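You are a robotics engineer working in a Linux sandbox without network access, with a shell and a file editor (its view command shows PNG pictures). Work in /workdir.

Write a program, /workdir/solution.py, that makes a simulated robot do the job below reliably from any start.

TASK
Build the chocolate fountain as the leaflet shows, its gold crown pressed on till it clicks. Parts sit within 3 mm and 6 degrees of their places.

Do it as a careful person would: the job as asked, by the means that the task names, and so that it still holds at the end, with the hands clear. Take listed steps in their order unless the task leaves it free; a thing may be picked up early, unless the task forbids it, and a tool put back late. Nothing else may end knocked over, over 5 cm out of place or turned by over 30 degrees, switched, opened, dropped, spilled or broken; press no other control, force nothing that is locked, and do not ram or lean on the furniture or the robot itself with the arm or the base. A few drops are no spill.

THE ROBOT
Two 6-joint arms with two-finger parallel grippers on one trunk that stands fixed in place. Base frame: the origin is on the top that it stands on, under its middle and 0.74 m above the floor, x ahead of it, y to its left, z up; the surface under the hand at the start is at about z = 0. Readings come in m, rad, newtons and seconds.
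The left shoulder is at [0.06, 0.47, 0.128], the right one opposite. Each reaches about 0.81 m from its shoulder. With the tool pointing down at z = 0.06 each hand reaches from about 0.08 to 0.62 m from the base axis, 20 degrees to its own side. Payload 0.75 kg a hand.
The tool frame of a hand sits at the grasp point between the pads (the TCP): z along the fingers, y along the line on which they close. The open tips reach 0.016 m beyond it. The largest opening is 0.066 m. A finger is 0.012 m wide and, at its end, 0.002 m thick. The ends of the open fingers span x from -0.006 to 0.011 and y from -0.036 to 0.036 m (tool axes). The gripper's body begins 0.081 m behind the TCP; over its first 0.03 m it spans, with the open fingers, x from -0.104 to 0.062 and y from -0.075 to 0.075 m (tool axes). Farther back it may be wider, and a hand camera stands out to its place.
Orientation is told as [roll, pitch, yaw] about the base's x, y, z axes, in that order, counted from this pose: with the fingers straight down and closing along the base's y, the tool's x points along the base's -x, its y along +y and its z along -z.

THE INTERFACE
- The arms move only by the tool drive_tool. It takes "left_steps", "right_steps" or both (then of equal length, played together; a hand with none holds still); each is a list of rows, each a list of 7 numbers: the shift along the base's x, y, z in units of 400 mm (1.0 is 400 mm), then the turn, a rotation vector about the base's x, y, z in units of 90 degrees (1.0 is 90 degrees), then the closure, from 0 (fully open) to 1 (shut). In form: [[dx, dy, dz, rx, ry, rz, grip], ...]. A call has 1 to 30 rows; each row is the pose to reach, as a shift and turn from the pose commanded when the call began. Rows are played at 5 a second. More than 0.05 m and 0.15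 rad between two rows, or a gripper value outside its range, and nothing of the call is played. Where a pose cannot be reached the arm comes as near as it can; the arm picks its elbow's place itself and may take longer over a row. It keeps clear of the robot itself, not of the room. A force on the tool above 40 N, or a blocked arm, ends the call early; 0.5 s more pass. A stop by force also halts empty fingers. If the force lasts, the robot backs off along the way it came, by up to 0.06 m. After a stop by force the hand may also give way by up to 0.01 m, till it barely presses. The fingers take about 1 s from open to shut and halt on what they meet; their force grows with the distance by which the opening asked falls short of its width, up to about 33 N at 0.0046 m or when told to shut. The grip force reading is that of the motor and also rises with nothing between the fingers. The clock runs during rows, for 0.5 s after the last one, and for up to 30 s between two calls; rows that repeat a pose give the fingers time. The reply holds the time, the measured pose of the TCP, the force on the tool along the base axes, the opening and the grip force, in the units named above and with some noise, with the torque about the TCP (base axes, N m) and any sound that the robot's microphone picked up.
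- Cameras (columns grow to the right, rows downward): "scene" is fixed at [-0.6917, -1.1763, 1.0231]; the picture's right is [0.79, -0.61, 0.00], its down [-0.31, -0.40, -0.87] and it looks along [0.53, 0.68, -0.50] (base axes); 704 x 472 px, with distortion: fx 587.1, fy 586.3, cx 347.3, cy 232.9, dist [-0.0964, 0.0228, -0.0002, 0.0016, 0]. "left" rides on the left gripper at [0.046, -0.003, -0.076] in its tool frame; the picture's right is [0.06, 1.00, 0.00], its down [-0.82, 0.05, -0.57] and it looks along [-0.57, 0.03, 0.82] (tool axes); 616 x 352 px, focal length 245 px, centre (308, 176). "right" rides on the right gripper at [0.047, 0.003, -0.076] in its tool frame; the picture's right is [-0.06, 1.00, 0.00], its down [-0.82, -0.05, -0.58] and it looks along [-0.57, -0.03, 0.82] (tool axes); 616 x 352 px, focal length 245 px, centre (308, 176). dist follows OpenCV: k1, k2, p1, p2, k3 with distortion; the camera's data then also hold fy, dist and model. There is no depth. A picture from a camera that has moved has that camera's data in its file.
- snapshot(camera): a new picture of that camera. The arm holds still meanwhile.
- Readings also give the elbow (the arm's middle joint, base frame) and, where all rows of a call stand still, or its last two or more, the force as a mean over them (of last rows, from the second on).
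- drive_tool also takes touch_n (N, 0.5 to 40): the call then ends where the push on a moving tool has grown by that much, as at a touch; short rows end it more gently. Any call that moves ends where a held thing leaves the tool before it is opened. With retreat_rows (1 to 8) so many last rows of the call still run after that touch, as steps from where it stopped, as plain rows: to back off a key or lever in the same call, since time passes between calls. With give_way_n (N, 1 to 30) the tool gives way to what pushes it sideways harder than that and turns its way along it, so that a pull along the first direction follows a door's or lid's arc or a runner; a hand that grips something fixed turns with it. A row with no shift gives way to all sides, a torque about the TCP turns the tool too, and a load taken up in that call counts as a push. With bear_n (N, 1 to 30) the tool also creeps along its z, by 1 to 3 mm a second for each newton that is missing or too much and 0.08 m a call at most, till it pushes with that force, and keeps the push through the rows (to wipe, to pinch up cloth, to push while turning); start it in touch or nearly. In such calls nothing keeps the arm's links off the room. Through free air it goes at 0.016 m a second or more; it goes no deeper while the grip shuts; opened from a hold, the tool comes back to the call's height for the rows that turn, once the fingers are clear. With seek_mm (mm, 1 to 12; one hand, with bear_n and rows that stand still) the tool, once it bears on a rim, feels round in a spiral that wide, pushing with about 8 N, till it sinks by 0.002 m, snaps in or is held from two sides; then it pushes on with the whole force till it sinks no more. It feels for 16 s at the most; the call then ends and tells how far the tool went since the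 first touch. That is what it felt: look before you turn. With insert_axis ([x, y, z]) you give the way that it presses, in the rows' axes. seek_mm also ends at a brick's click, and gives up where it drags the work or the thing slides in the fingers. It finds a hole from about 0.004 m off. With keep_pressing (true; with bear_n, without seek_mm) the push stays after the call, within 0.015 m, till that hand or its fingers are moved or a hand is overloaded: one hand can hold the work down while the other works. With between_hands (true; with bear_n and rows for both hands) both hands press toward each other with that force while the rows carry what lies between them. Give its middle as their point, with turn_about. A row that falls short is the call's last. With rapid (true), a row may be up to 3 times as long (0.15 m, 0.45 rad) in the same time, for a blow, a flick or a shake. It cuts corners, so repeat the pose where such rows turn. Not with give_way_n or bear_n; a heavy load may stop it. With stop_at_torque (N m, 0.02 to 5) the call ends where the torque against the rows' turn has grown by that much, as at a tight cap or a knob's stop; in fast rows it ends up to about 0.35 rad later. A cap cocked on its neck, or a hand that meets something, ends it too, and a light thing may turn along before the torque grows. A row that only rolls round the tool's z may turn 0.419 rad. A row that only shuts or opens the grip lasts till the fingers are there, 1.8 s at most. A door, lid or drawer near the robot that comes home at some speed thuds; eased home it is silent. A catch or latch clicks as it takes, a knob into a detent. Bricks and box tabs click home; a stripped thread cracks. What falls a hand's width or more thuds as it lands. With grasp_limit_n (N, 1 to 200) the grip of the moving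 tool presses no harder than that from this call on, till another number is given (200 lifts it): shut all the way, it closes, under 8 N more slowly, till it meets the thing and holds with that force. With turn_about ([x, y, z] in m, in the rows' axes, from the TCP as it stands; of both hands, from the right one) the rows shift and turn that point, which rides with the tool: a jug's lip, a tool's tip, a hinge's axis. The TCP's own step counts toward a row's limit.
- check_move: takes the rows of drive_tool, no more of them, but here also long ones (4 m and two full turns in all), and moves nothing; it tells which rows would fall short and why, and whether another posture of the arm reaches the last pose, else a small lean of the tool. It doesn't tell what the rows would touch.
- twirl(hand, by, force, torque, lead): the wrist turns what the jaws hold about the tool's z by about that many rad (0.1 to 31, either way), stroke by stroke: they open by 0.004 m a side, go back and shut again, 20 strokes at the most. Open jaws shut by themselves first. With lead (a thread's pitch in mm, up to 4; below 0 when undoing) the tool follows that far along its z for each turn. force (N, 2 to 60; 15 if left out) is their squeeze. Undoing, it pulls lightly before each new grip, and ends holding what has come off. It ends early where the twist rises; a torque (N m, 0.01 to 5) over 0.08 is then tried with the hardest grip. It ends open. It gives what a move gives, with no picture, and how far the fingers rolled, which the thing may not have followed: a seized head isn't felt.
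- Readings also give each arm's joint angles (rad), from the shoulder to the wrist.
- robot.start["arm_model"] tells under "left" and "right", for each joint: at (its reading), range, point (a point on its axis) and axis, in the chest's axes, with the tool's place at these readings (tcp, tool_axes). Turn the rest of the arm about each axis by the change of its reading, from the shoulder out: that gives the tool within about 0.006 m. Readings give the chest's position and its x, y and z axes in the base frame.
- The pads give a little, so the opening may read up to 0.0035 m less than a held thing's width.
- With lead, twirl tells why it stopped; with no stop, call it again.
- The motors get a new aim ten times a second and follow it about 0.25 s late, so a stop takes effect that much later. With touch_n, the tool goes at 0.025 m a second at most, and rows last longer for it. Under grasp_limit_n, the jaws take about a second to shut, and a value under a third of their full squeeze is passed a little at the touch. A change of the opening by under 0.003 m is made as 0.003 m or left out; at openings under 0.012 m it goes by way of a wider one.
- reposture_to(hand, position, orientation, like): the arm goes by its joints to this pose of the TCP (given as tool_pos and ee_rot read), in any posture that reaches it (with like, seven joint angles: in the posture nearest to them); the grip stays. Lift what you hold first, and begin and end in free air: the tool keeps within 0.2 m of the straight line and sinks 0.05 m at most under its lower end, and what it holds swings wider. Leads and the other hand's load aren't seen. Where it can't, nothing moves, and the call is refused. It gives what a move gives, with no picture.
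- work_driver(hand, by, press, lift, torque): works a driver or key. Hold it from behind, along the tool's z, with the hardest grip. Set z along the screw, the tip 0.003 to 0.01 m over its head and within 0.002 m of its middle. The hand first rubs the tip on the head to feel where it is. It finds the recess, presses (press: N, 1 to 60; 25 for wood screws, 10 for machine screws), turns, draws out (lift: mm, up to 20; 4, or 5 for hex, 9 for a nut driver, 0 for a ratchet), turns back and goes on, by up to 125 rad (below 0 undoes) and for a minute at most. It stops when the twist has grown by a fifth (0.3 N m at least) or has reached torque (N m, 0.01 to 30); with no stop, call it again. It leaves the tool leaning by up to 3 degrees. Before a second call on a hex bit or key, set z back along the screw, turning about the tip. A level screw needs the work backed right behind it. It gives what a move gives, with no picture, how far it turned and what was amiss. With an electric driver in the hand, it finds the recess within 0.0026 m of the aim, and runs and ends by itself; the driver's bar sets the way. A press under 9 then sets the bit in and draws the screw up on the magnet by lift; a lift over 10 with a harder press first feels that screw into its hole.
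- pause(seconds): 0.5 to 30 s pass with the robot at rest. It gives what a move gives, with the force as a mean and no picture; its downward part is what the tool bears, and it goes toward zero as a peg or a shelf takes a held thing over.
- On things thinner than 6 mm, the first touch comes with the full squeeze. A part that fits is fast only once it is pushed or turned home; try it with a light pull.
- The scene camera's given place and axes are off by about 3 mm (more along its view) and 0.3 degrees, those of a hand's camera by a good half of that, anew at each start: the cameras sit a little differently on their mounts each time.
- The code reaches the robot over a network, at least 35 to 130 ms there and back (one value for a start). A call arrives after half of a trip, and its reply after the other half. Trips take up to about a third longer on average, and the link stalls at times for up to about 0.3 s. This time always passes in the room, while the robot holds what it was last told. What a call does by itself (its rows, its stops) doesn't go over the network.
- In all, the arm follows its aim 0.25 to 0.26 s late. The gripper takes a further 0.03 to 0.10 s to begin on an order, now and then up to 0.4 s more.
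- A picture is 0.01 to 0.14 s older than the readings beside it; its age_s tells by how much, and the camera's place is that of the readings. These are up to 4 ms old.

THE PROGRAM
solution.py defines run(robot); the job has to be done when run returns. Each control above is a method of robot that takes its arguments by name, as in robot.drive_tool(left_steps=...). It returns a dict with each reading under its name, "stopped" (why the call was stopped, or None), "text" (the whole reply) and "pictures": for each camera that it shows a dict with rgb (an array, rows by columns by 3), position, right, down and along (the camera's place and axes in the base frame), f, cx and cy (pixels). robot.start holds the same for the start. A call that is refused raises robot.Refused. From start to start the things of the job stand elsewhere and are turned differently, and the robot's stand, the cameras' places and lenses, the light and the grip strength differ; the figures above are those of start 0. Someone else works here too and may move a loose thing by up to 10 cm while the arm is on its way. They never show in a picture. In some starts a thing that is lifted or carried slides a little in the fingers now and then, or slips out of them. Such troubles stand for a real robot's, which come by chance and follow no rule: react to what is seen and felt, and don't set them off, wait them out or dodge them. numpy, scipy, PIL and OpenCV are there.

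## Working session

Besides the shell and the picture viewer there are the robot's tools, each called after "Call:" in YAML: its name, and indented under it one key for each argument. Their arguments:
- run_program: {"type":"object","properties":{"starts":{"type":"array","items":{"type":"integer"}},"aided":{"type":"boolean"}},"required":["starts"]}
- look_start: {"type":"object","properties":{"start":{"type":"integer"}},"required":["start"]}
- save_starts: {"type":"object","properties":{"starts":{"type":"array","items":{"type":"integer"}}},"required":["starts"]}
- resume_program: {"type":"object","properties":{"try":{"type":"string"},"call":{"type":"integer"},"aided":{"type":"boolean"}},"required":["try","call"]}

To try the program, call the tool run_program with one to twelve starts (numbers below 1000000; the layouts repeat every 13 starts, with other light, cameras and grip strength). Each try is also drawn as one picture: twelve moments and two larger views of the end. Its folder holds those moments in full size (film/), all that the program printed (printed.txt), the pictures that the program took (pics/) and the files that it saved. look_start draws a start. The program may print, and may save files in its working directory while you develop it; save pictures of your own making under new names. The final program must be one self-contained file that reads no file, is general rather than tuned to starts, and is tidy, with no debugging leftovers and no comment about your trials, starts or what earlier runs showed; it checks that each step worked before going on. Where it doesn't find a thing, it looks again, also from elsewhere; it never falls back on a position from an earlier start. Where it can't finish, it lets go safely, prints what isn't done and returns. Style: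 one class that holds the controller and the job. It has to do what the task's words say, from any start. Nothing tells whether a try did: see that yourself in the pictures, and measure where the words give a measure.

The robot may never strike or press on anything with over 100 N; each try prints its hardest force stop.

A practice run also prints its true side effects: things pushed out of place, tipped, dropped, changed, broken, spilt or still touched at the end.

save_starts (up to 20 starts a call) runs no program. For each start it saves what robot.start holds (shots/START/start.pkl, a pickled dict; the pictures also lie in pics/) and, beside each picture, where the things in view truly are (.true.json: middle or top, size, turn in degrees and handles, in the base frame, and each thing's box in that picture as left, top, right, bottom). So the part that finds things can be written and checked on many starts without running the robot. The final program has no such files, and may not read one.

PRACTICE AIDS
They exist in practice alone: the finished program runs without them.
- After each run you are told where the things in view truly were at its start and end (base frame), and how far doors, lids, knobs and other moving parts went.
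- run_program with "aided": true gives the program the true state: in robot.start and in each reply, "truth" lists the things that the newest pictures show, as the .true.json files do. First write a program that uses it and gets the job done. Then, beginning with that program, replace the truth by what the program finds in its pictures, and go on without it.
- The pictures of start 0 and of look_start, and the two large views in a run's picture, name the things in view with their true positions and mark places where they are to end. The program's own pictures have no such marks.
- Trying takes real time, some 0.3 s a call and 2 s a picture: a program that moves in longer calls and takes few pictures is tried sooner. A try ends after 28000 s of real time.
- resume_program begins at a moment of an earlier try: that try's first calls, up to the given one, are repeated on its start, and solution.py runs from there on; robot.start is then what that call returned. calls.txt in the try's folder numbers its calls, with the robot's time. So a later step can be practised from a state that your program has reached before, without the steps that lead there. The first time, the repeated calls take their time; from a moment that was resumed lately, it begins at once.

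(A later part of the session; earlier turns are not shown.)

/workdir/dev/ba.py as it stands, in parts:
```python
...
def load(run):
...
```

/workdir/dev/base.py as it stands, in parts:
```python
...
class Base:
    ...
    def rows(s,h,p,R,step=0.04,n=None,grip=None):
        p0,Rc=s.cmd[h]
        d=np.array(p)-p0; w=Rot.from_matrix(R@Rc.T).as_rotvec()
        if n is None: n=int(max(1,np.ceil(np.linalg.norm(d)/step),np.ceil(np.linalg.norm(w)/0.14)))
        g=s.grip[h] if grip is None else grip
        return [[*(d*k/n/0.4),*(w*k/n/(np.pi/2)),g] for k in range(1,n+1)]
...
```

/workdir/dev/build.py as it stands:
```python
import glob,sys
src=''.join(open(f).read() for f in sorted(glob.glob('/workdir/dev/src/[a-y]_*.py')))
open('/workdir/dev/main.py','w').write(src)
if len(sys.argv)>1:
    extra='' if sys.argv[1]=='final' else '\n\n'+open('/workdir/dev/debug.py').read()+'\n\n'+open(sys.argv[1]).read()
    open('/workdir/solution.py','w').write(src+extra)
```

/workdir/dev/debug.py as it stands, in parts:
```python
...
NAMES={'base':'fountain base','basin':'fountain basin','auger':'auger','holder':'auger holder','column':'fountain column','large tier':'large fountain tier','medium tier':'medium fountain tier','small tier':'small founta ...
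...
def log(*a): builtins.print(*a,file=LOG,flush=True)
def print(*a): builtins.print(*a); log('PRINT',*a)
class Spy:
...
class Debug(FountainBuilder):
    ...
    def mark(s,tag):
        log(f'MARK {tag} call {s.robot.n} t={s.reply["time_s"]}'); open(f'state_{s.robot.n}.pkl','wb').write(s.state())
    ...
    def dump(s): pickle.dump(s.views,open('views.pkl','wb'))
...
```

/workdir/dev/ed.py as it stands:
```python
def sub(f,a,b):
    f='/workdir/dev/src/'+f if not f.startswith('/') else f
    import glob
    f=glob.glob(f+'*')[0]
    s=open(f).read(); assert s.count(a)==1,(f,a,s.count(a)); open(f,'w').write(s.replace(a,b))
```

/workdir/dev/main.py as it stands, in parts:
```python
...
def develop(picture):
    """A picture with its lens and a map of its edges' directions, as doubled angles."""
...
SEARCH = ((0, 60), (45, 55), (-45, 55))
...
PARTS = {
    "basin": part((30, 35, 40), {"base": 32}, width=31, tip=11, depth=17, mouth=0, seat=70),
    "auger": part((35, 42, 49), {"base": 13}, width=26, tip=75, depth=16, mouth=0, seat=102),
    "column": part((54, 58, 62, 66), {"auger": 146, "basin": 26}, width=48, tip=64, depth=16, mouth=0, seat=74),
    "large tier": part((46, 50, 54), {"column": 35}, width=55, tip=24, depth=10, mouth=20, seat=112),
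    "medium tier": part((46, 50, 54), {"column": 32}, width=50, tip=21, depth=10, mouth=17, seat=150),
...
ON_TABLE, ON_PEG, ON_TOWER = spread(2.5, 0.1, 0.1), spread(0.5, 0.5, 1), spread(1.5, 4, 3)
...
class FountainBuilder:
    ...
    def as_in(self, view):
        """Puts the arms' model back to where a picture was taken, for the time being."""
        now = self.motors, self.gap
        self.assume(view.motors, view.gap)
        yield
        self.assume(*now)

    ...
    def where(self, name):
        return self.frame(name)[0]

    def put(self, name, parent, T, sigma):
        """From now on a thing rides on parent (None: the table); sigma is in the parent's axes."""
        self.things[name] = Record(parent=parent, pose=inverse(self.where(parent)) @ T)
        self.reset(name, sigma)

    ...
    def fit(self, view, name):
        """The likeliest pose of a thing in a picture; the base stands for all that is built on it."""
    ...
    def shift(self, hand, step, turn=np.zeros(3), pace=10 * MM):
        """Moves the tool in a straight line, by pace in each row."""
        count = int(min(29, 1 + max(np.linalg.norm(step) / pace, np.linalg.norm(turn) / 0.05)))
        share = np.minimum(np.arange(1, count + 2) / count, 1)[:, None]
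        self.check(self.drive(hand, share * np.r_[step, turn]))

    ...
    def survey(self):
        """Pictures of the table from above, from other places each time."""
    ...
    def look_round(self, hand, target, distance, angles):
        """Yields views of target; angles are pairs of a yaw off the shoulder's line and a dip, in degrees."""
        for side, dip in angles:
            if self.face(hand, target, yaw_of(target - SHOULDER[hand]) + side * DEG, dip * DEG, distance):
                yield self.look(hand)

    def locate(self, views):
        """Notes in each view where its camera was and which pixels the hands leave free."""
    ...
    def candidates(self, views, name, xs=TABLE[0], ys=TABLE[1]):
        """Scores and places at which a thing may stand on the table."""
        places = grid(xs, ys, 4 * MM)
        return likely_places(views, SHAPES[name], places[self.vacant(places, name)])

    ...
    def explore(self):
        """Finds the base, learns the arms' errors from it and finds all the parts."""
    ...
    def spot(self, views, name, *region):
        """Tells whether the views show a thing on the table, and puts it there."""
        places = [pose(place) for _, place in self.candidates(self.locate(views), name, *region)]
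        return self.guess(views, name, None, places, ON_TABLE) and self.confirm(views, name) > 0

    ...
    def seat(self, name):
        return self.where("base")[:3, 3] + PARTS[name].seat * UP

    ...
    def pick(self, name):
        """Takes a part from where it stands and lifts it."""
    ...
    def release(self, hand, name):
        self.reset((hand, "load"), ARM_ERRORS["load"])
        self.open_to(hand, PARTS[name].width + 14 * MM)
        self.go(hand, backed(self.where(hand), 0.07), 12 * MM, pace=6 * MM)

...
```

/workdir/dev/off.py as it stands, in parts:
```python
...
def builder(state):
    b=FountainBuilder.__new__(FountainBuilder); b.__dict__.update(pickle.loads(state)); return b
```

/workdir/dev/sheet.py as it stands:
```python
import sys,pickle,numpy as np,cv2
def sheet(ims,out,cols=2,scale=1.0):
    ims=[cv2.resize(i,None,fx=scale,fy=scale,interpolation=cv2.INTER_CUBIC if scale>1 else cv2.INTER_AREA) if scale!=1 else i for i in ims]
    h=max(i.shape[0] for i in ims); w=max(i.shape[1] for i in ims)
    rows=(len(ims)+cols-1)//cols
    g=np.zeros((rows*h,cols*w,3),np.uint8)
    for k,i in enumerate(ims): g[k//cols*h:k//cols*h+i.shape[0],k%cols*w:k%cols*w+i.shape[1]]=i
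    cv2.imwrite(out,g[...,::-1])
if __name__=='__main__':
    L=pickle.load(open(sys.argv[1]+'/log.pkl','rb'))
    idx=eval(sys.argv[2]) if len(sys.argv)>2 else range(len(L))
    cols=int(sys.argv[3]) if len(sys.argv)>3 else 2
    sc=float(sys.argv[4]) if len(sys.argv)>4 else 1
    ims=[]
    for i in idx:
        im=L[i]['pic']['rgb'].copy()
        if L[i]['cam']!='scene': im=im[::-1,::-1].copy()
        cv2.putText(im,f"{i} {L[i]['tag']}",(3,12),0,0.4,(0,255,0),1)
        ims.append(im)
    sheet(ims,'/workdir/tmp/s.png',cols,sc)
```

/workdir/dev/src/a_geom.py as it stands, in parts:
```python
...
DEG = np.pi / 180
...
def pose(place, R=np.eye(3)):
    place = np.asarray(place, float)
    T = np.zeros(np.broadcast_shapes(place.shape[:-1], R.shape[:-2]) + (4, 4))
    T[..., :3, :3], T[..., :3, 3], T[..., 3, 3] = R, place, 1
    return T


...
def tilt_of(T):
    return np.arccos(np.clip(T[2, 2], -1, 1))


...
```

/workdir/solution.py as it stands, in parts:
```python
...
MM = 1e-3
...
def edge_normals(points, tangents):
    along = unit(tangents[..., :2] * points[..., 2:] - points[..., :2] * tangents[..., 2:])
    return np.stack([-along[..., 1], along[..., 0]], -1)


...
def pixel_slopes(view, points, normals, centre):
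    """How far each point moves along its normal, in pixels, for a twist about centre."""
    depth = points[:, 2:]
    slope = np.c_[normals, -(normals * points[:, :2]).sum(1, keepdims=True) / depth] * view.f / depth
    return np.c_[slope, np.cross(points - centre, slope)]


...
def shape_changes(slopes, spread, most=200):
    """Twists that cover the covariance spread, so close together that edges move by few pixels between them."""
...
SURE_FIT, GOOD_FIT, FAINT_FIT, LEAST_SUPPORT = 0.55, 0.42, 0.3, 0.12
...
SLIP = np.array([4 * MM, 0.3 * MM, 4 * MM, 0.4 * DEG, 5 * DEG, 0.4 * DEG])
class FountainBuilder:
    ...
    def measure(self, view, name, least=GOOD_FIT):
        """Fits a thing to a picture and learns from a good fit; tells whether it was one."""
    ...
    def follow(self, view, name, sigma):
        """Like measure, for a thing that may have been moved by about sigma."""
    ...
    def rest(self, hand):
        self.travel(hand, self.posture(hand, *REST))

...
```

```bash
cd /workdir && cat > tmp/t7.py <<'EOF'
import sys; sys.path.insert(0,'dev')
from off import *
for d in sorted(glob.glob('runs/03[01]_start*')):
    fs=sorted(glob.glob(d+'/state_*.pkl'),key=lambda f:int(f.split('_')[-1][:-4]))
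    b=builder(open(fs[-1],'rb').read())
    if len(b.tower)<9: continue
    print(d[-3:],'base',b.where('base')[:3,3]*1e3,' '.join('%s %.1f/%.1f/%.1f'%(n[:3],np.linalg.norm((b.where(n)[:3,3]-b.seat(n))[:2])*1e3,(b.where(n)[2,3]-b.seat(n)[2])*1e3,tilt_of(b.where(n))/DEG) for n in PARTS))
V=pickle.load(open('runs/031_start123/views.pkl','rb'))
for r in V:
    if r['n'] in (578,581,582,589):
        b=builder(r['state']); n='crown'; print(r['n'],(b.where(n)[:3,3]-b.seat(n))*1e3,tilt_of(b.where(n))/DEG,(b.where('column')[:3,3]-b.seat('column'))*1e3,tilt_of(b.where('column'))/DEG)
EOF
python3 tmp/t7.py
```

```text
111 base [378.04  -0.09   0.  ] bas 0.5/-0.2/0.1 aug 0.2/-0.3/0.2 col 0.8/-0.3/0.2 lar 0.7/-0.2/0.0 med 0.6/-0.3/0.1 sma 0.2/-0.5/0.1 cro 0.3/0.9/0.1 gui 0.2/0.7/0.5
112 base [329.92  56.87   0.  ] bas 0.1/-0.1/0.1 aug 0.6/-0.2/0.3 col 0.8/-0.2/0.1 lar 1.0/-0.1/0.1 med 0.9/-0.2/0.1 sma 1.6/-0.5/0.1 cro 1.3/1.0/0.1 gui 1.6/0.7/0.2
113 base [363.61  51.97   0.  ] bas 0.3/-0.2/0.1 aug 0.1/-0.3/0.3 col 0.4/-0.1/0.1 lar 1.1/-0.0/0.2 med 0.4/-0.4/0.1 sma 0.1/-0.2/0.1 cro 0.1/1.1/0.1 gui 0.7/0.9/0.1
114 base [365.72   0.48   0.  ] bas 0.7/-0.1/0.1 aug 0.3/-0.3/0.5 col 0.6/-0.2/0.2 lar 0.6/-0.1/0.2 med 0.6/-0.4/0.1 sma 0.1/-0.2/0.1 cro 0.1/1.0/0.1 gui 0.2/0.8/2.0
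115 base [372.87  -3.68   0.  ] bas 0.3/-0.0/0.2 aug 0.4/0.1/0.5 col 0.5/0.1/0.2 lar 0.6/0.1/0.1 med 0.2/-0.0/0.1 sma 0.1/-0.2/0.2 cro 0.2/1.2/0.1 gui 0.9/1.1/0.4
116 base [318.81  50.67   0.  ] bas 0.7/0.3/0.2 aug 0.7/0.1/0.7 col 0.4/0.2/0.3 lar 0.3/0.3/0.1 med 0.7/0.3/0.3 sma 0.8/0.1/0.2 cro 0.6/1.4/0.1 gui 0.8/1.0/0.3
117 base [373.39  -2.24   0.  ] bas 1.2/-0.0/0.1 aug 0.8/-0.2/0.7 col 1.2/0.0/0.3 lar 1.1/0.0/0.3 med 1.7/0.0/0.6 sma 0.9/0.0/0.4 cro 0.7/1.4/0.3 gui 0.7/1.2/0.7
119 base [ 378.63 -100.79    0.  ] bas 0.5/0.0/0.1 aug 0.7/0.0/0.3 col 0.2/-0.0/0.2 lar 0.4/0.2/0.2 med 0.5/-0.0/0.0 sma 0.2/-0.1/0.0 cro 0.4/1.3/0.1 gui 0.5/1.0/0.4
120 base [267.24   1.7    0.  ] bas 0.7/-0.4/0.1 aug 0.3/-0.5/0.1 col 1.0/-0.2/0.1 lar 0.3/-0.5/0.4 med 1.2/-0.4/0.1 sma 0.7/-0.3/0.3 cro 1.0/1.0/0.1 gui 0.4/0.6/0.4
121 base [314.99  48.14   0.  ] bas 0.6/-0.0/0.1 aug 0.1/-0.1/0.2 col 0.5/-0.0/0.2 lar 1.2/0.1/0.2 med 0.8/-0.1/0.1 sma 0.6/-0.1/0.1 cro 0.8/1.2/0.0 gui 0.5/0.8/0.5
122 base [377.22 -51.6    0.  ] bas 0.8/-0.1/0.3 aug 0.8/-0.1/0.6 col 0.9/-0.2/0.4 lar 1.2/-0.1/0.1 med 0.9/-0.3/0.1 sma 1.0/-0.4/0.1 cro 1.4/0.9/0.1 gui 0.6/0.6/0.5
123 base [ 375.03 -106.78    0.  ] bas 1.3/0.4/0.2 aug 0.8/0.6/0.4 col 1.5/0.5/0.1 lar 1.6/0.5/0.2 med 1.9/0.4/0.2 sma 1.7/0.4/0.2 cro 1.8/1.5/0.2 gui 2.1/1.1/0.2
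125 base [331.83  51.35   0.  ] bas 1.1/0.6/0.1 aug 1.2/0.5/0.3 col 0.8/0.6/0.3 lar 0.6/0.7/0.1 med 1.5/0.4/0.2 sma 1.4/0.4/0.2 cro 1.1/1.7/0.0 gui 1.4/1.4/0.6
126 base [360.15  53.79   0.  ] bas 0.4/0.0/0.1 aug 0.6/-0.1/0.3 col 0.4/0.1/0.3 lar 0.3/0.0/0.1 med 0.9/-0.1/0.2 sma 0.4/-0.1/0.2 cro 0.3/1.3/0.1 gui 0.5/1.0/0.3
578 [-0.6   1.84  1.33] 0.10639483146472599 [-0.78  1.27  0.51] 0.07573412557990401
581 [-0.66  1.74  1.35] 0.11817108725695544 [-0.78  1.27  0.51] 0.07590434385553846
582 [-0.8   1.58  1.73] 0.030407768829431595 [-0.77  1.27  0.51] 0.07596124115439126
589 [-0.93  1.63  1.7 ] 0.0985910492517738 [-0.77  1.27  0.51] 0.07539387130913185
```

```bash
cd /workdir && cat > tmp/e4.py <<'EOF'
import sys; sys.path.insert(0,'dev')
from ed import sub
sub('i_', '''        T = self.where(name)
        if np.linalg.norm(T[:3, 3] - self.seat(name)) < 2.5 * MM and tilt_of(T) < 5 * DEG:
''', '''        T = self.where(name)
        if (np.abs(T[:3, 3] - self.seat(name)) < SEATED).all() and tilt_of(T) < 5 * DEG:
''')
sub('d_', '{"column": 10}, width=58, tip=14, depth=14, mouth=0, seat=219)', '{"column": 9}, width=58, tip=14, depth=14, mouth=0, seat=220)')
sub('d_', "HANDY_REACH = 0.36", "HANDY_REACH = 0.36\nSEATED = np.array([4, 4, 2.5]) * MM")
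sub('c_', '''    found = []
    for twist in shape_changes(pixel_slopes(view, points, edge_normals(points, tangents), centre), rest @ spread @ rest.T):
''', '''    found, slopes = [], pixel_slopes(view, points, edge_normals(points, tangents), centre)
    for twist in shape_changes(slopes, rest @ spread @ rest.T):
''')
sub('h_', '''        return self.follow(view, name, SLIP) or self.follow(view, name, 2.5 * SLIP) or self.measure(view, name, FAINT_FIT)
''', '''        return any(self.follow(view, name, far * SLIP) for far in (1, 2.5)) or self.measure(view, name, FAINT_FIT)
''')
sub('i_', '''        return Record(height=mouth[2] - spec.mouth - spec.seat, mouth=mouth, aside=(centre - mouth) * [1, 1, 0], turn=turn)
''', '''        height = mouth[2] - spec.mouth - spec.seat
        return Record(height=height, mouth=mouth, aside=(centre - mouth) * [1, 1, 0], turn=turn)
''')
EOF
python3 tmp/e4.py && python3 dev/build.py final && python3 dev/lint.py && tail -5 solution.py && grep -n "open(\|pickle\|truth" solution.py
```

```text
undefined set()
unused top {'run'}
unknown attr set() unused {'build', '__init__'}
long [] lines 1629
        print(f"Not done: {', '.join(steps)}" if steps else "The fountain is built and its crown has clicked.")


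def run(robot):
    FountainBuilder(robot).build()
```

Call:
run_program:
  starts: [201,202,203,204,205,206]
  aided: false

```text
start 201: the program ran to its end; ended at 783 s after 794 calls; force stops 0; side effects: none; picture: runs/032_start201/film.png
truly, at the start (base frame, m): fountain basin middle [0.169, 0.098, 0.018], turned -79.0 degrees; auger middle [0.205, 0.294, 0.093], turned -123.0 degrees; fountain column middle [0.383, 0.339, 0.078], turned -41.0 degrees; large fountain tier middle [0.095, -0.179, 0.017], turned 82.0 degrees; medium fountain tier middle [0.409, -0.536, 0.016], turned 57.0 degrees; small fountain tier middle [0.449, -0.268, 0.014], turned 173.0 degrees; auger guide middle [0.236, -0.332, 0.017], turned 177.0 degrees; fountain crown middle [0.499, -0.391, 0.013], turned 6.0 degrees; fountain base middle [0.375, -0.1, 0.058], turned -90.0 degrees; fountain leaflet middle [0.594, 0.054, 0.133], turned -93.0 degrees; auger holder middle [0.205, 0.294, 0.017], turned -123.0 degrees
truly, at the end (base frame, m): fountain basin middle [0.375, -0.1, 0.088], turned -113.0 degrees; fountain column middle [0.375, -0.099, 0.152], turned -123.0 degrees; large fountain tier middle [0.374, -0.099, 0.129], turned 110.0 degrees; medium fountain tier middle [0.375, -0.099, 0.166], turned -178.0 degrees; small fountain tier middle [0.374, -0.099, 0.199], turned 161.0 degrees; auger guide middle [0.375, -0.099, 0.243], turned -113.0 degrees; fountain crown middle [0.375, -0.099, 0.232], turned 86.0 degrees; rose bush middle [0.33, 0.51, 0.033], turned -90.0 degrees; auger holder middle [0.204, 0.298, 0.017], turned -123.0 degrees; podium middle [0.405, 0.51, 0.023], turned -90.0 degrees; parts holder middle [0.338, 0.57, 0.009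], turned -90.0 degrees; fountain base middle [0.375, -0.1, 0.058], turned -90.0 degrees; finish banner middle [0.51, 0.57, 0.013], turned -90.0 degrees
Trouble with the guide: the guide is not where it was
Trouble with the guide: the guide is not where it was
Trouble with the guide: the guide is not where it was
The fountain is built and its crown has clicked.

start 202: the program ran to its end; ended at 696 s after 697 calls; force stops 0; side effects: none; picture: runs/032_start202/film.png
truly, at the start (base frame, m): fountain basin middle [0.312, 0.203, 0.018], turned -6.0 degrees; auger middle [0.236, 0.399, 0.093], turned -60.0 degrees; fountain column middle [0.388, 0.398, 0.078], turned 93.0 degrees; large fountain tier middle [0.288, -0.178, 0.017], turned 93.0 degrees; medium fountain tier middle [0.106, -0.274, 0.016], turned -49.0 degrees; small fountain tier middle [0.553, -0.232, 0.014], turned -13.0 degrees; auger guide middle [0.572, -0.362, 0.017], turned 146.0 degrees; fountain crown middle [0.438, -0.204, 0.013], turned -161.0 degrees; fountain base middle [0.375, 0.0, 0.058], turned -90.0 degrees; fountain leaflet middle [0.606, 0.107, 0.133], turned -90.0 degrees; auger holder middle [0.236, 0.399, 0.017], turned -60.0 degrees
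truly, at the end (base frame, m): fountain basin middle [0.375, 0.001, 0.088], turned -51.0 degrees; fountain column middle [0.374, 0.001, 0.152], turned -8.0 degrees; large fountain tier middle [0.374, 0.001, 0.129], turned 28.0 degrees; medium fountain tier middle [0.374, 0.001, 0.166], turned -154.0 degrees; small fountain tier middle [0.375, 0.001, 0.199], turned -12.0 degrees; auger guide middle [0.374, 0.002, 0.243], turned 123.0 degrees; fountain crown middle [0.374, 0.001, 0.232], turned 139.0 degrees; auger holder middle [0.233, 0.397, 0.017], turned -60.0 degrees; rose bush middle [0.265, 0.61, 0.033], turned -90.0 degrees; rose bush middle [0.33, 0.61, 0.033], turned -90.0 degrees; podium middle [0.405, 0.61, 0.023], turned -90.0 degrees; parts holder middle [0.338, 0.67, 0.009], turned -90.0 degrees; blue racehorse middle [0.26, 0.715, 0.038], turned -90.0 degrees; purple racehorse middle [0.31, 0.715, 0.038], turned -90.0 degrees; red racehorse middle [0.36, 0.715, 0.038], turned -90.0 degrees
The fountain is built and its crown has clicked.

start 203: the program ran to its end; ended at 776 s after 768 calls; force stops 0; side effects: none; picture: runs/032_start203/film.png
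truly, at the start (base frame, m): fountain basin middle [0.242, 0.292, 0.018], turned -74.0 degrees; auger middle [0.341, 0.49, 0.093], turned -101.0 degrees; fountain column middle [0.412, 0.324, 0.078], turned 123.0 degrees; large fountain tier middle [0.192, -0.18, 0.017], turned 177.0 degrees; medium fountain tier middle [0.293, -0.391, 0.016], turned -43.0 degrees; small fountain tier middle [0.507, -0.103, 0.014], turned -141.0 degrees; auger guide middle [0.347, -0.12, 0.017], turned -127.0 degrees; fountain crown middle [0.533, -0.28, 0.013], turned 76.0 degrees; fountain base middle [0.325, 0.05, 0.058], turned -90.0 degrees; fountain leaflet middle [0.577, 0.23, 0.133], turned -92.0 degrees; auger holder middle [0.341, 0.49, 0.017], turned -101.0 degrees
truly, at the end (base frame, m): fountain basin middle [0.325, 0.049, 0.088], turned -45.0 degrees; fountain column middle [0.325, 0.049, 0.152], turned 133.0 degrees; large fountain tier middle [0.325, 0.049, 0.129], turned -149.0 degrees; medium fountain tier middle [0.325, 0.049, 0.166], turned -96.0 degrees; small fountain tier middle [0.325, 0.049, 0.199], turned -166.0 degrees; auger guide middle [0.325, 0.049, 0.243], turned 166.0 degrees; fountain crown middle [0.325, 0.049, 0.232], turned -173.0 degrees; auger holder middle [0.339, 0.49, 0.017], turned -101.0 degrees; rose bush middle [0.28, 0.66, 0.033], turned -90.0 degrees; rose bush middle [0.215, 0.66, 0.033], turned -90.0 degrees; podium middle [0.355, 0.66, 0.023], turned -90.0 degrees; fountain leaflet middle [0.577, 0.23, 0.133], turned -92.0 degrees
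Trouble with the large tier: the large tier has slipped
Trouble with the large tier: the large tier has slipped
The fountain is built and its crown has clicked.

start 204: the program ran to its end; ended at 735 s after 713 calls; force stops 0; side effects: none; picture: runs/032_start204/film.png
truly, at the start (base frame, m): fountain basin middle [0.364, 0.268, 0.018], turned -76.0 degrees; auger middle [0.307, 0.472, 0.093], turned -58.0 degrees; fountain column middle [0.458, 0.474, 0.078], turned -132.0 degrees; large fountain tier middle [0.336, -0.17, 0.017], turned -85.0 degrees; medium fountain tier middle [0.285, -0.377, 0.016], turned -146.0 degrees; small fountain tier middle [0.548, -0.162, 0.014], turned 91.0 degrees; auger guide middle [0.489, -0.289, 0.017], turned -47.0 degrees; fountain crown middle [0.528, -0.013, 0.013], turned -176.0 degrees; fountain base middle [0.375, 0.05, 0.058], turned -90.0 degrees; fountain leaflet middle [0.616, 0.269, 0.133], turned -89.0 degrees
truly, at the end (base frame, m): fountain basin middle [0.375, 0.049, 0.088], turned -154.0 degrees; fountain column middle [0.375, 0.05, 0.152], turned 119.0 degrees; large fountain tier middle [0.375, 0.05, 0.129], turned -29.0 degrees; medium fountain tier middle [0.375, 0.05, 0.166], turned -55.0 degrees; small fountain tier middle [0.375, 0.05, 0.199], turned 165.0 degrees; auger guide middle [0.375, 0.05, 0.243], turned 74.0 degrees; fountain crown middle [0.375, 0.05, 0.232], turned 159.0 degrees; auger holder middle [0.305, 0.472, 0.017], turned -58.0 degrees; podium middle [0.405, 0.66, 0.023], turned -90.0 degrees; fountain leaflet middle [0.616, 0.269, 0.133], turned -89.0 degrees
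Trouble with the basin: the basin is not where it was
The fountain is built and its crown has clicked.

start 205: the program ran to its end; ended at 688 s after 690 calls; force stops 0; side effects: none; picture: runs/032_start205/film.png
truly, at the start (base frame, m): fountain basin middle [0.359, 0.203, 0.018], turned 78.0 degrees; auger middle [0.258, 0.406, 0.093], turned -91.0 degrees; fountain column middle [0.388, 0.39, 0.078], turned -84.0 degrees; large fountain tier middle [0.179, -0.115, 0.017], turned -48.0 degrees; medium fountain tier middle [0.218, -0.321, 0.016], turned 30.0 degrees; small fountain tier middle [0.399, -0.215, 0.014], turned 3.0 degrees; auger guide middle [0.322, -0.501, 0.017], turned 93.0 degrees; fountain crown middle [0.544, -0.377, 0.013], turned -30.0 degrees; fountain base middle [0.375, 0.0, 0.058], turned -90.0 degrees; fountain leaflet middle [0.627, 0.219, 0.133], turned -88.0 degrees; auger holder middle [0.258, 0.406, 0.017], turned -91.0 degrees
truly, at the end (base frame, m): fountain basin middle [0.375, -0.001, 0.088], turned 99.0 degrees; fountain column middle [0.375, -0.001, 0.152], turned 178.0 degrees; large fountain tier middle [0.375, -0.001, 0.129], turned -117.0 degrees; medium fountain tier middle [0.375, -0.001, 0.166], turned 112.0 degrees; small fountain tier middle [0.375, -0.001, 0.199], turned -52.0 degrees; auger guide middle [0.375, -0.002, 0.243], turned -134.0 degrees; fountain crown middle [0.375, -0.001, 0.232], turned 91.0 degrees; auger holder middle [0.254, 0.405, 0.017], turned -91.0 degrees; rose bush middle [0.265, 0.61, 0.033], turned -90.0 degrees; rose bush middle [0.33, 0.61, 0.033], turned -90.0 degrees; podium middle [0.405, 0.61, 0.023], turned -90.0 degrees; parts holder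 middle [0.338, 0.67, 0.009], turned -90.0 degrees; blue racehorse middle [0.26, 0.715, 0.038], turned -90.0 degrees; purple racehorse middle [0.31, 0.715, 0.038], turned -90.0 degrees; red racehorse middle [0.36, 0.715, 0.038], turned -90.0 degrees
The fountain is built and its crown has clicked.

start 206: the program ran to its end; ended at 738 s after 713 calls; force stops 0; side effects: none; picture: runs/032_start206/film.png
truly, at the start (base frame, m): fountain basin middle [0.355, 0.214, 0.018], turned -169.0 degrees; auger middle [0.212, 0.394, 0.093], turned -109.0 degrees; fountain column middle [0.421, 0.372, 0.078], turned -99.0 degrees; large fountain tier middle [0.371, -0.245, 0.017], turned -85.0 degrees; medium fountain tier middle [0.399, -0.457, 0.016], turned 7.0 degrees; small fountain tier middle [0.573, -0.225, 0.014], turned -158.0 degrees; auger guide middle [0.134, -0.223, 0.017], turned -58.0 degrees; fountain crown middle [0.529, -0.105, 0.013], turned -172.0 degrees; fountain base middle [0.375, 0.0, 0.058], turned -90.0 degrees; fountain leaflet middle [0.617, 0.226, 0.133], turned -94.0 degrees; auger holder middle [0.212, 0.394, 0.017], turned -109.0 degrees
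truly, at the end (base frame, m): fountain basin middle [0.375, 0.0, 0.088], turned 136.0 degrees; fountain column middle [0.375, -0.001, 0.152], turned 170.0 degrees; large fountain tier middle [0.375, -0.001, 0.129], turned -135.0 degrees; medium fountain tier middle [0.375, -0.001, 0.166], turned 147.0 degrees; small fountain tier middle [0.375, -0.001, 0.199], turned -91.0 degrees; auger guide middle [0.375, -0.001, 0.243], turned -158.0 degrees; fountain crown middle [0.375, -0.001, 0.232], turned 171.0 degrees; auger holder middle [0.211, 0.398, 0.017], turned -109.0 degrees; rose bush middle [0.265, 0.61, 0.033], turned -90.0 degrees; rose bush middle [0.33, 0.61, 0.033], turned -90.0 degrees; podium middle [0.405, 0.61, 0.023], turned -90.0 degrees; parts holder middle [0.338, 0.67, 0.009], turned -90.0 degrees; blue racehorse middle [0.26, 0.715, 0.038], turned -90.0 degrees; purple racehorse middle [0.31, 0.715, 0.038], turned -90.0 degrees; red racehorse middle [0.36, 0.715, 0.038], turned -90.0 degrees
Trouble with the guide: the guide is not where it was
The fountain is built and its crown has clicked.
```

View /workdir/runs/032_start201/film.png

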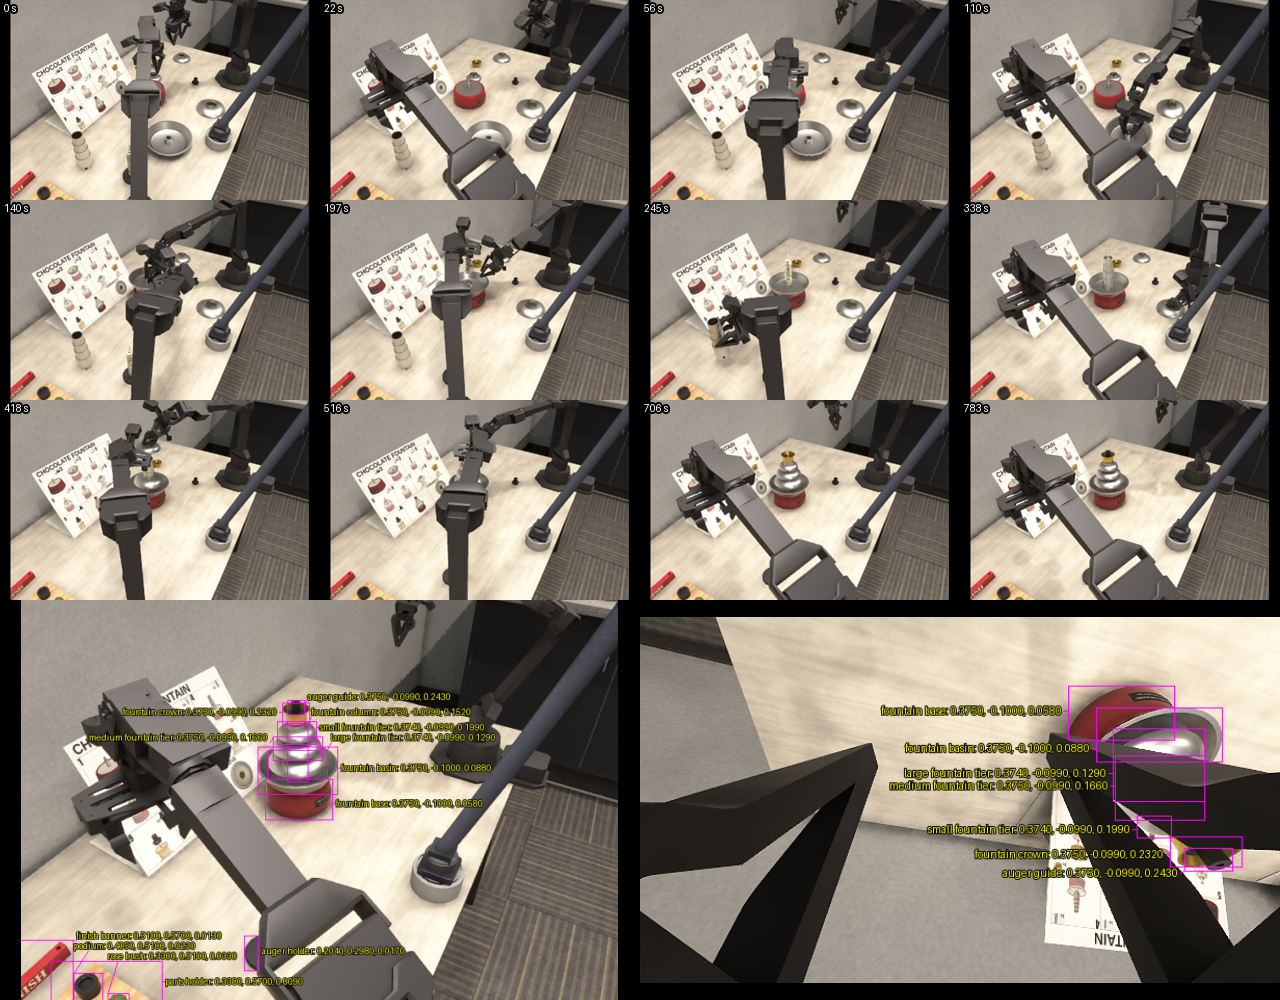

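```bash
cd /workdir && cp solution.py dev/final_v1.py && ls runs/032_start201/pics | wc -l; ls runs/032_start201/pics | tail -100 | grep png | tr '\n' ' '; echo; awk '{print $1,$4}' runs/032_start201/calls.txt | sed -n '615,760p' | awk '{k=substr($2,1,1); printf "%s%s", (NR%10==1? " ["$1"]":""), k}'; echo;  grep -n "pause" runs/032_start203/calls.txt; head -3 runs/032_start203/calls.txt
```

```text
634
713_left.png 716_left.png 721_left.png 723_left.png 726_left.png 728_left.png 731_left.png 733_left.png 735_left.png 737_left.png 742_right.png 744_right.png 747_right.png 749_right.png 753_right.png 755_right.png 757_right.png 759_right.png 765_right.png 767_right.png 769_right.png 771_right.png 773_right.png 778_right.png 780_right.png 786_right.png 790_right.png 791_left.png 794_right.png 795_left.png 798_right.png 799_left.png 804_right.png 805_left.png 807_right.png 808_left.png 810_right.png 811_left.png 815_right.png 816_left.png 822_right.png 823_left.png 825_right.png 826_left.png 828_right.png 829_left.png 831_right.png 832_left.png 835_left.png 836_right.png 
 [615]srspddrrrs [625]rsrrscrdrr [635]srspddrrrs [645]rsrrscrdrr [655]srspddrrrs [665]rsrrsrrrrs [675]rsrrsrsrrs [685]rsrsrsrrrr [695]srsrrsrsrr [705]srsrsrscrd [715]rrsrsdsdsd [725]sddddsdsrr [735]rrrsrrssdd [745]ssddssdddd [755]ssdssr
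307:307 334.6 s pause
349:349 385.4 s pause
762:762 768.0 s pause
1 1.4 s reposture_to
2 2.7 s reposture_to
3 4.2 s reposture_to
```

```bash
cd /workdir && ls runs/032_start201/pics | grep png | awk -F_ '$1>=635 && $1<=700' | tr '\n' ' '; cat dev/sheet.py | head -20; python3 - <<'EOF'
import sys,glob; sys.path.insert(0,'dev')
import cv2,numpy as np
fs=[f for f in sorted(glob.glob('runs/032_start201/pics/*.png')) if 646<=int(f.split('/')[-1][:3])<=672][:9]
ims=[]
for f in fs:
    im=np.ascontiguousarray(cv2.imread(f)[::-1,::-1]); cv2.putText(im,f.split('/')[-1],(5,20),0,0.6,(0,255,255),2); ims.append(im)
while len(ims)%3: ims.append(ims[0]*0)
cv2.imwrite('tmp/s.png',np.vstack([np.hstack(ims[i:i+3]) for i in range(0,len(ims),3)]))
EOF
```

```text
637_right.png 639_right.png 641_right.png 643_right.png 654_right.png 660_left.png 662_left.png 669_left.png 671_left.png 674_left.png 681_left.png 683_left.png 690_left.png 692_left.png 695_left.png import sys,pickle,numpy as np,cv2
def sheet(ims,out,cols=2,scale=1.0):
    ims=[cv2.resize(i,None,fx=scale,fy=scale,interpolation=cv2.INTER_CUBIC if scale>1 else cv2.INTER_AREA) if scale!=1 else i for i in ims]
    h=max(i.shape[0] for i in ims); w=max(i.shape[1] for i in ims)
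    rows=(len(ims)+cols-1)//cols
    g=np.zeros((rows*h,cols*w,3),np.uint8)
    for k,i in enumerate(ims): g[k//cols*h:k//cols*h+i.shape[0],k%cols*w:k%cols*w+i.shape[1]]=i
    cv2.imwrite(out,g[...,::-1])
if __name__=='__main__':
    L=pickle.load(open(sys.argv[1]+'/log.pkl','rb'))
    idx=eval(sys.argv[2]) if len(sys.argv)>2 else range(len(L))
    cols=int(sys.argv[3]) if len(sys.argv)>3 else 2
    sc=float(sys.argv[4]) if len(sys.argv)>4 else 1
    ims=[]
    for i in idx:
        im=L[i]['pic']['rgb'].copy()
        if L[i]['cam']!='scene': im=im[::-1,::-1].copy()
        cv2.putText(im,f"{i} {L[i]['tag']}",(3,12),0,0.4,(0,255,0),1)
        ims.append(im)
    sheet(ims,'/workdir/tmp/s.png',cols,sc)
```

View /workdir/tmp/s.png

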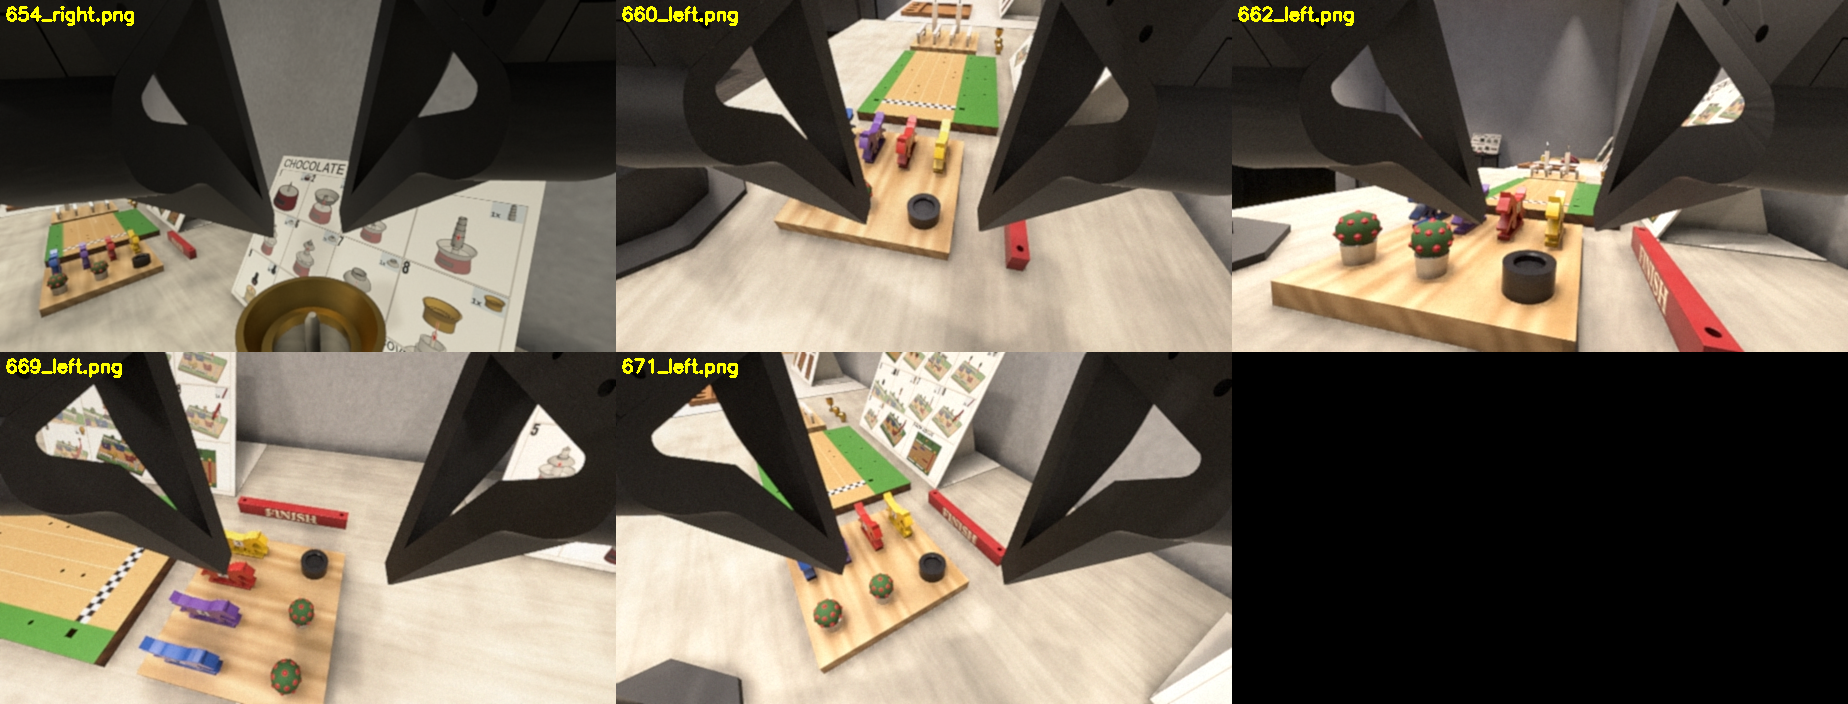

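```bash
cd /workdir && cat >> dev/off.py <<'EOF'
def loadsome(run,pick):
    d=glob.glob(f'/workdir/runs/{run}*')[0]; V=pickle.load(open(d+'/views.pkl','rb')); out=[]
    for i,r in enumerate(V):
        if pick(i,r['n']):
            v=develop({**r['pic'],'rgb':np.load(f"{d}/v/{r['n']}.npy")}); v.hand,v.motors,v.gap,v.n,v.state,v.truth=r['hand'],r['motors'],r['gap'],r['n'],r['state'],r['truth']; out.append(v)
    return out
def states(run):
    return sorted(glob.glob(glob.glob(f'/workdir/runs/{run}*')[0]+'/state_*.pkl'),key=lambda f:int(f.split('_')[-1][:-4]))
EOF
cat > tmp/t8.py <<'EOF'
import sys; sys.path.insert(0,'dev')
from off import *
def scores(b,views,name,place):
    b.put(name,None,pose(place),ON_TABLE); out=[]
    for v in views:
        with b.as_in(v):
            if np.linalg.norm(place-b.where(v.hand)[:3,3])<0.45:
                f=b.fit(v,name)
                if hasattr(f,'twist'): out.append(f.score)
    return np.sort(out)[::-1]
for run in sys.argv[2:]:
    V=loadsome(run,lambda i,n:i<16); st=open(states(run)[0],'rb').read()
    for name in sys.argv[1].split(','):
        b=builder(st); true=b.where(name)[:3,3]; b.locate(V)
        C=b.candidates(V,name); rows=[]
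        for s,p in C:
            sc=scores(b,V,name,p); rows.append((np.linalg.norm(p-true)<0.008,s,p,sc))
        def show(r): return 'c%.2f n%d 2nd %.2f mean %.2f'%(r[1],len(r[3]),(list(r[3])+[0,0])[1],r[3].sum()/(len(r[3])+0.5))
        T=[r for r in rows if r[0]]; F=sorted([r for r in rows if np.linalg.norm(r[2]-true)>0.02],key=lambda r:-r[3].sum()/(len(r[3])+0.5))
        print(run[-3:],name[:6],'TRUE',show(T[0]) if T else None,'| FALSE',show(F[0]),F[0][2][:2].round(2),'maxc %.2f'%max(r[1] for r in F),flush=True)
EOF
(python3 tmp/t8.py guide,holder 031_start117 031_start119 031_start120 031_start121 031_start122 031_start123 031_start125 > tmp/o1.txt &
python3 tmp/t8.py guide,holder 031_start126 030_start111 030_start112 030_start113 030_start114 030_start115 030_start116 > tmp/o2.txt; wait); cat tmp/o1.txt tmp/o2.txt
```

```text
117 guide TRUE c0.51 n4 2nd 0.70 mean 0.60 | FALSE c0.14 n2 2nd 0.22 mean 0.19 [ 0.2  -0.62] maxc 0.16
117 holder TRUE c0.41 n5 2nd 0.98 mean 0.87 | FALSE c0.16 n2 2nd 0.25 mean 0.22 [ 0.35 -0.64] maxc 0.20
119 guide TRUE c0.45 n3 2nd 0.86 mean 0.73 | FALSE c0.17 n4 2nd 0.56 mean 0.47 [0.33 0.51] maxc 0.37
119 holder TRUE c0.36 n4 2nd 0.98 mean 0.81 | FALSE c0.11 n4 2nd 0.36 mean 0.31 [0.41 0.5 ] maxc 0.17
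120 guide TRUE c0.46 n4 2nd 0.82 mean 0.73 | FALSE c0.08 n1 2nd 0.00 mean 0.33 [0.69 0.47] maxc 0.13
120 holder TRUE c0.30 n3 2nd 0.97 mean 0.83 | FALSE c0.12 n2 2nd 0.35 mean 0.29 [ 0.24 -0.63] maxc 0.16
121 guide TRUE c0.40 n4 2nd 0.80 mean 0.68 | FALSE c0.12 n2 2nd 0.27 mean 0.22 [ 0.2  -0.57] maxc 0.14
121 holder TRUE c0.58 n5 2nd 0.89 mean 0.81 | FALSE c0.17 n3 2nd 0.32 mean 0.27 [ 0.31 -0.64] maxc 0.19
122 guide TRUE c0.50 n3 2nd 0.74 mean 0.64 | FALSE c0.36 n3 2nd 0.48 mean 0.42 [0.41 0.56] maxc 0.36
122 holder TRUE c0.63 n6 2nd 0.98 mean 0.80 | FALSE c0.18 n4 2nd 0.39 mean 0.31 [0.42 0.55] maxc 0.18
123 guide TRUE c0.39 n4 2nd 0.82 mean 0.75 | FALSE c0.14 n3 2nd 0.61 mean 0.45 [0.35 0.51] maxc 0.40
123 holder TRUE c0.53 n5 2nd 0.96 mean 0.76 | FALSE c0.15 n4 2nd 0.28 mean 0.23 [0.43 0.5 ] maxc 0.15
125 guide TRUE c0.47 n4 2nd 0.85 mean 0.76 | FALSE c0.11 n2 2nd 0.35 mean 0.28 [ 0.22 -0.57] maxc 0.13
125 holder TRUE c0.58 n5 2nd 0.85 mean 0.75 | FALSE c0.11 n1 2nd 0.00 mean 0.33 [ 0.13 -0.58] maxc 0.17
126 guide TRUE c0.50 n4 2nd 0.84 mean 0.75 | FALSE c0.13 n1 2nd 0.00 mean 0.35 [ 0.13 -0.57] maxc 0.13
126 holder TRUE c0.52 n5 2nd 0.85 mean 0.78 | FALSE c0.17 n2 2nd 0.41 mean 0.37 [ 0.23 -0.58] maxc 0.17
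111 guide TRUE c0.50 n3 2nd 0.81 mean 0.70 | FALSE c0.11 n2 2nd 0.29 mean 0.25 [ 0.22 -0.61] maxc 0.16
111 holder TRUE c0.47 n5 2nd 0.98 mean 0.79 | FALSE c0.14 n2 2nd 0.30 mean 0.30 [ 0.33 -0.66] maxc 0.17
112 guide TRUE c0.47 n4 2nd 0.90 mean 0.78 | FALSE c0.11 n2 2nd 0.40 mean 0.32 [ 0.26 -0.56] maxc 0.14
112 holder TRUE c0.55 n4 2nd 0.88 mean 0.76 | FALSE c0.14 n2 2nd 0.38 mean 0.33 [ 0.2  -0.58] maxc 0.17
113 guide TRUE c0.48 n4 2nd 0.86 mean 0.74 | FALSE c0.08 n1 2nd 0.00 mean 0.26 [ 0.11 -0.61] maxc 0.12
113 holder TRUE c0.53 n5 2nd 0.87 mean 0.78 | FALSE c0.15 n2 2nd 0.26 mean 0.27 [ 0.23 -0.58] maxc 0.16
114 guide TRUE c0.47 n4 2nd 0.80 mean 0.70 | FALSE c0.11 n2 2nd 0.25 mean 0.22 [ 0.28 -0.62] maxc 0.15
114 holder TRUE c0.48 n5 2nd 0.95 mean 0.78 | FALSE c0.13 n2 2nd 0.29 mean 0.26 [ 0.33 -0.66] maxc 0.17
115 guide TRUE c0.26 n3 2nd 0.73 mean 0.63 | FALSE c0.15 n1 2nd 0.00 mean 0.19 [ 0.17 -0.62] maxc 0.15
115 holder TRUE c0.44 n5 2nd 0.98 mean 0.83 | FALSE c0.20 n2 2nd 0.27 mean 0.26 [ 0.34 -0.64] maxc 0.20
116 guide TRUE c0.39 n3 2nd 0.71 mean 0.60 | FALSE c0.11 n2 2nd 0.18 mean 0.16 [ 0.22 -0.57] maxc 0.12
116 holder TRUE c0.51 n4 2nd 0.83 mean 0.75 | FALSE c0.16 n2 2nd 0.20 mean 0.17 [ 0.22 -0.58] maxc 0.16
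```

```bash
cd /workdir && (python3 tmp/t8.py "basin,column,large tier,medium tier,small tier,crown" 031_start117 031_start119 031_start122 031_start123 > tmp/o1.txt &
python3 tmp/t8.py "basin,column,large tier,medium tier,small tier,crown" 030_start111 030_start113 030_start115 030_start116 > tmp/o2.txt; wait); cat tmp/o1.txt tmp/o2.txt | sort -k2,2 | awk '{print $1,$2,$4,$5,$9,"|",$12,$13,$17,$NF}' | paste - - ; for d in runs/03[01]_start*; do grep -A1 "guess auger" $d/log.txt | grep "fit" | awk '{printf "%s ",$7}'; echo -n "| "; done
```

```text
111 basin c0.61 n7 0.79 | c0.25 n7 0.45 0.25	113 basin c0.55 n8 0.78 | c0.21 n7 0.49 0.22
115 basin c0.59 n8 0.71 | c0.23 n8 0.32 0.25	116 basin c0.63 n6 0.87 | c0.19 n6 0.51 0.21
117 basin c0.60 n8 0.76 | c0.25 n7 0.49 0.26	119 basin c0.64 n5 0.80 | c0.23 n5 0.23 0.23
122 basin c0.62 n7 0.70 | c0.24 n7 0.47 0.25	123 basin c0.64 n5 0.68 | c0.26 n5 0.36 0.26
111 column c0.48 n6 0.72 | c0.17 n6 0.31 0.17	113 column c0.48 n4 0.74 | c0.13 n4 0.29 0.15
115 column c0.45 n6 0.65 | c0.24 n5 0.27 0.24	116 column c0.44 n5 0.75 | c0.17 n6 0.33 0.17
117 column c0.50 n3 0.64 | c0.18 n3 0.32 0.18	119 column c0.48 n5 0.74 | c0.15 n4 0.20 0.15
122 column c0.54 n3 0.65 | c0.21 n2 0.37 0.21	123 column c0.42 n5 0.59 | c0.16 n5 0.22 0.17
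111 crown c0.63 n4 0.70 | c0.02 n4 0.12 0.02	113 crown c0.48 n2 0.47 | c0.09 n4 0.42 0.09
115 crown c0.49 n3 0.44 | c0.10 n3 0.29 0.10	116 crown c0.66 n6 0.65 | c0.03 n1 0.12 0.04
117 crown c0.61 n5 0.62 | c0.04 n2 0.15 0.04	119 crown c0.62 n3 0.74 | c0.18 n3 0.38 0.27
122 crown c0.62 n4 0.66 | c0.11 n4 0.24 0.11	123 crown c0.50 n6 0.63 | c0.29 n4 0.19 0.29
111 large c0.68 n6 0.80 | c0.17 n6 0.68 0.17	113 large c0.67 n6 0.79 | c0.14 n7 0.16 0.14
115 large c0.64 n5 0.72 | c0.11 n2 0.17 0.11	116 large c0.64 n5 0.73 | c0.19 n5 0.61 0.19
117 large c0.66 n7 0.74 | c0.11 n2 0.15 0.17	119 large c0.57 n5 0.80 | c0.19 n5 0.67 0.20
122 large c0.66 n6 0.81 | c0.16 n6 0.36 0.16	123 large c0.62 n3 0.77 | c0.21 n3 0.20 0.21
111 medium c0.60 n3 0.66 | c0.11 n2 0.21 0.11	113 medium c0.52 n5 0.71 | c0.16 n5 0.57 0.16
115 medium c0.51 n5 0.62 | c0.12 n2 0.18 0.17	116 medium c0.47 n4 0.60 | c0.14 n5 0.11 0.14
117 medium c0.63 n6 0.71 | c0.12 n2 0.17 0.12	119 medium c0.46 n3 0.66 | c0.23 n4 0.24 0.23
122 medium c0.59 n4 0.72 | c0.19 n4 0.55 0.27	123 medium c0.48 n4 0.68 | c0.25 n4 0.17 0.25
111 small c0.46 n3 0.64 | c0.11 n2 0.22 0.11	113 small c0.48 n3 0.68 | c0.08 n1 0.19 0.10
115 small c0.50 n3 0.61 | c0.13 n2 0.16 0.15	116 small c0.59 n4 0.69 | c0.10 n2 0.06 0.10
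117 small c0.54 n4 0.60 | c0.12 n2 0.12 0.13	119 small c0.50 n5 0.74 | c0.30 n4 0.26 0.30
122 small c0.51 n5 0.66 | c0.36 n4 0.28 0.36	123 small c0.51 n4 0.74 | c0.34 n4 0.22 0.34
0.65 0.66 0.67 0.67 | 0.62 0.63 0.67 0.66 | 0.57 0.62 0.59 0.62 | 0.52 0.52 0.53 0.52 | 0.58 0.61 0.65 0.65 | 0.67 0.63 0.60 0.64 | 0.65 0.63 0.67 0.68 | | 0.67 0.67 0.70 0.73 | 0.60 0.60 0.62 0.63 | 0.68 0.67 0.68 0.69 | 0.71 0.69 0.69 0.63 | 0.59 0.60 0.64 0.60 | | 0.46 0.46 0.53 0.55 | 0.57 0.58 0.55 0.60 | | | 
```

```bash
cd /workdir && cat > tmp/rd.py <<'EOF'
def run(robot):
    b=Debug(Spy(robot)); t=time.process_time()
    try:
        b.explore()
        for name in ('guide','column','auger'):
            for lean in (0,35):
                b.pick(name); hand=b.things[name].parent
                if lean: b.shift(hand,np.zeros(3),-lean*DEG*b.where(hand)[:3,1])
                T=b.where(name); b.put(name,None,pose(T[:3,3]*[1,1,0]),ON_TABLE)
                b.release(hand,name); b.floor=0.18
                vs=list(b.look_round(hand,T[:3,3]*[1,1,0],0.3,SEARCH)); b.floor=0
                tr=b.robot.T[NAMES[name]]; print('DROP',name,lean,'from',(T[:3,3]*1e3).round(),'->',tr['centre'],tr['tilt'],tr['yaw'],[v.n for v in vs])
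                if tr['tilt']>10 or not b.spot(vs,name,*(T[:2,3,None]+[-0.15,0.15])): break
            if name=='auger' and not lean and tr['tilt']<10: break
        b.floor=0.18; vs=b.survey(); print('SURVEY',vs[0].n,vs[-1].n); b.mark('end')
    except Exception: traceback.print_exc(); log(traceback.format_exc())
    b.dump()
EOF
python3 dev/build.py tmp/rd.py
```

```text
(no output)
```

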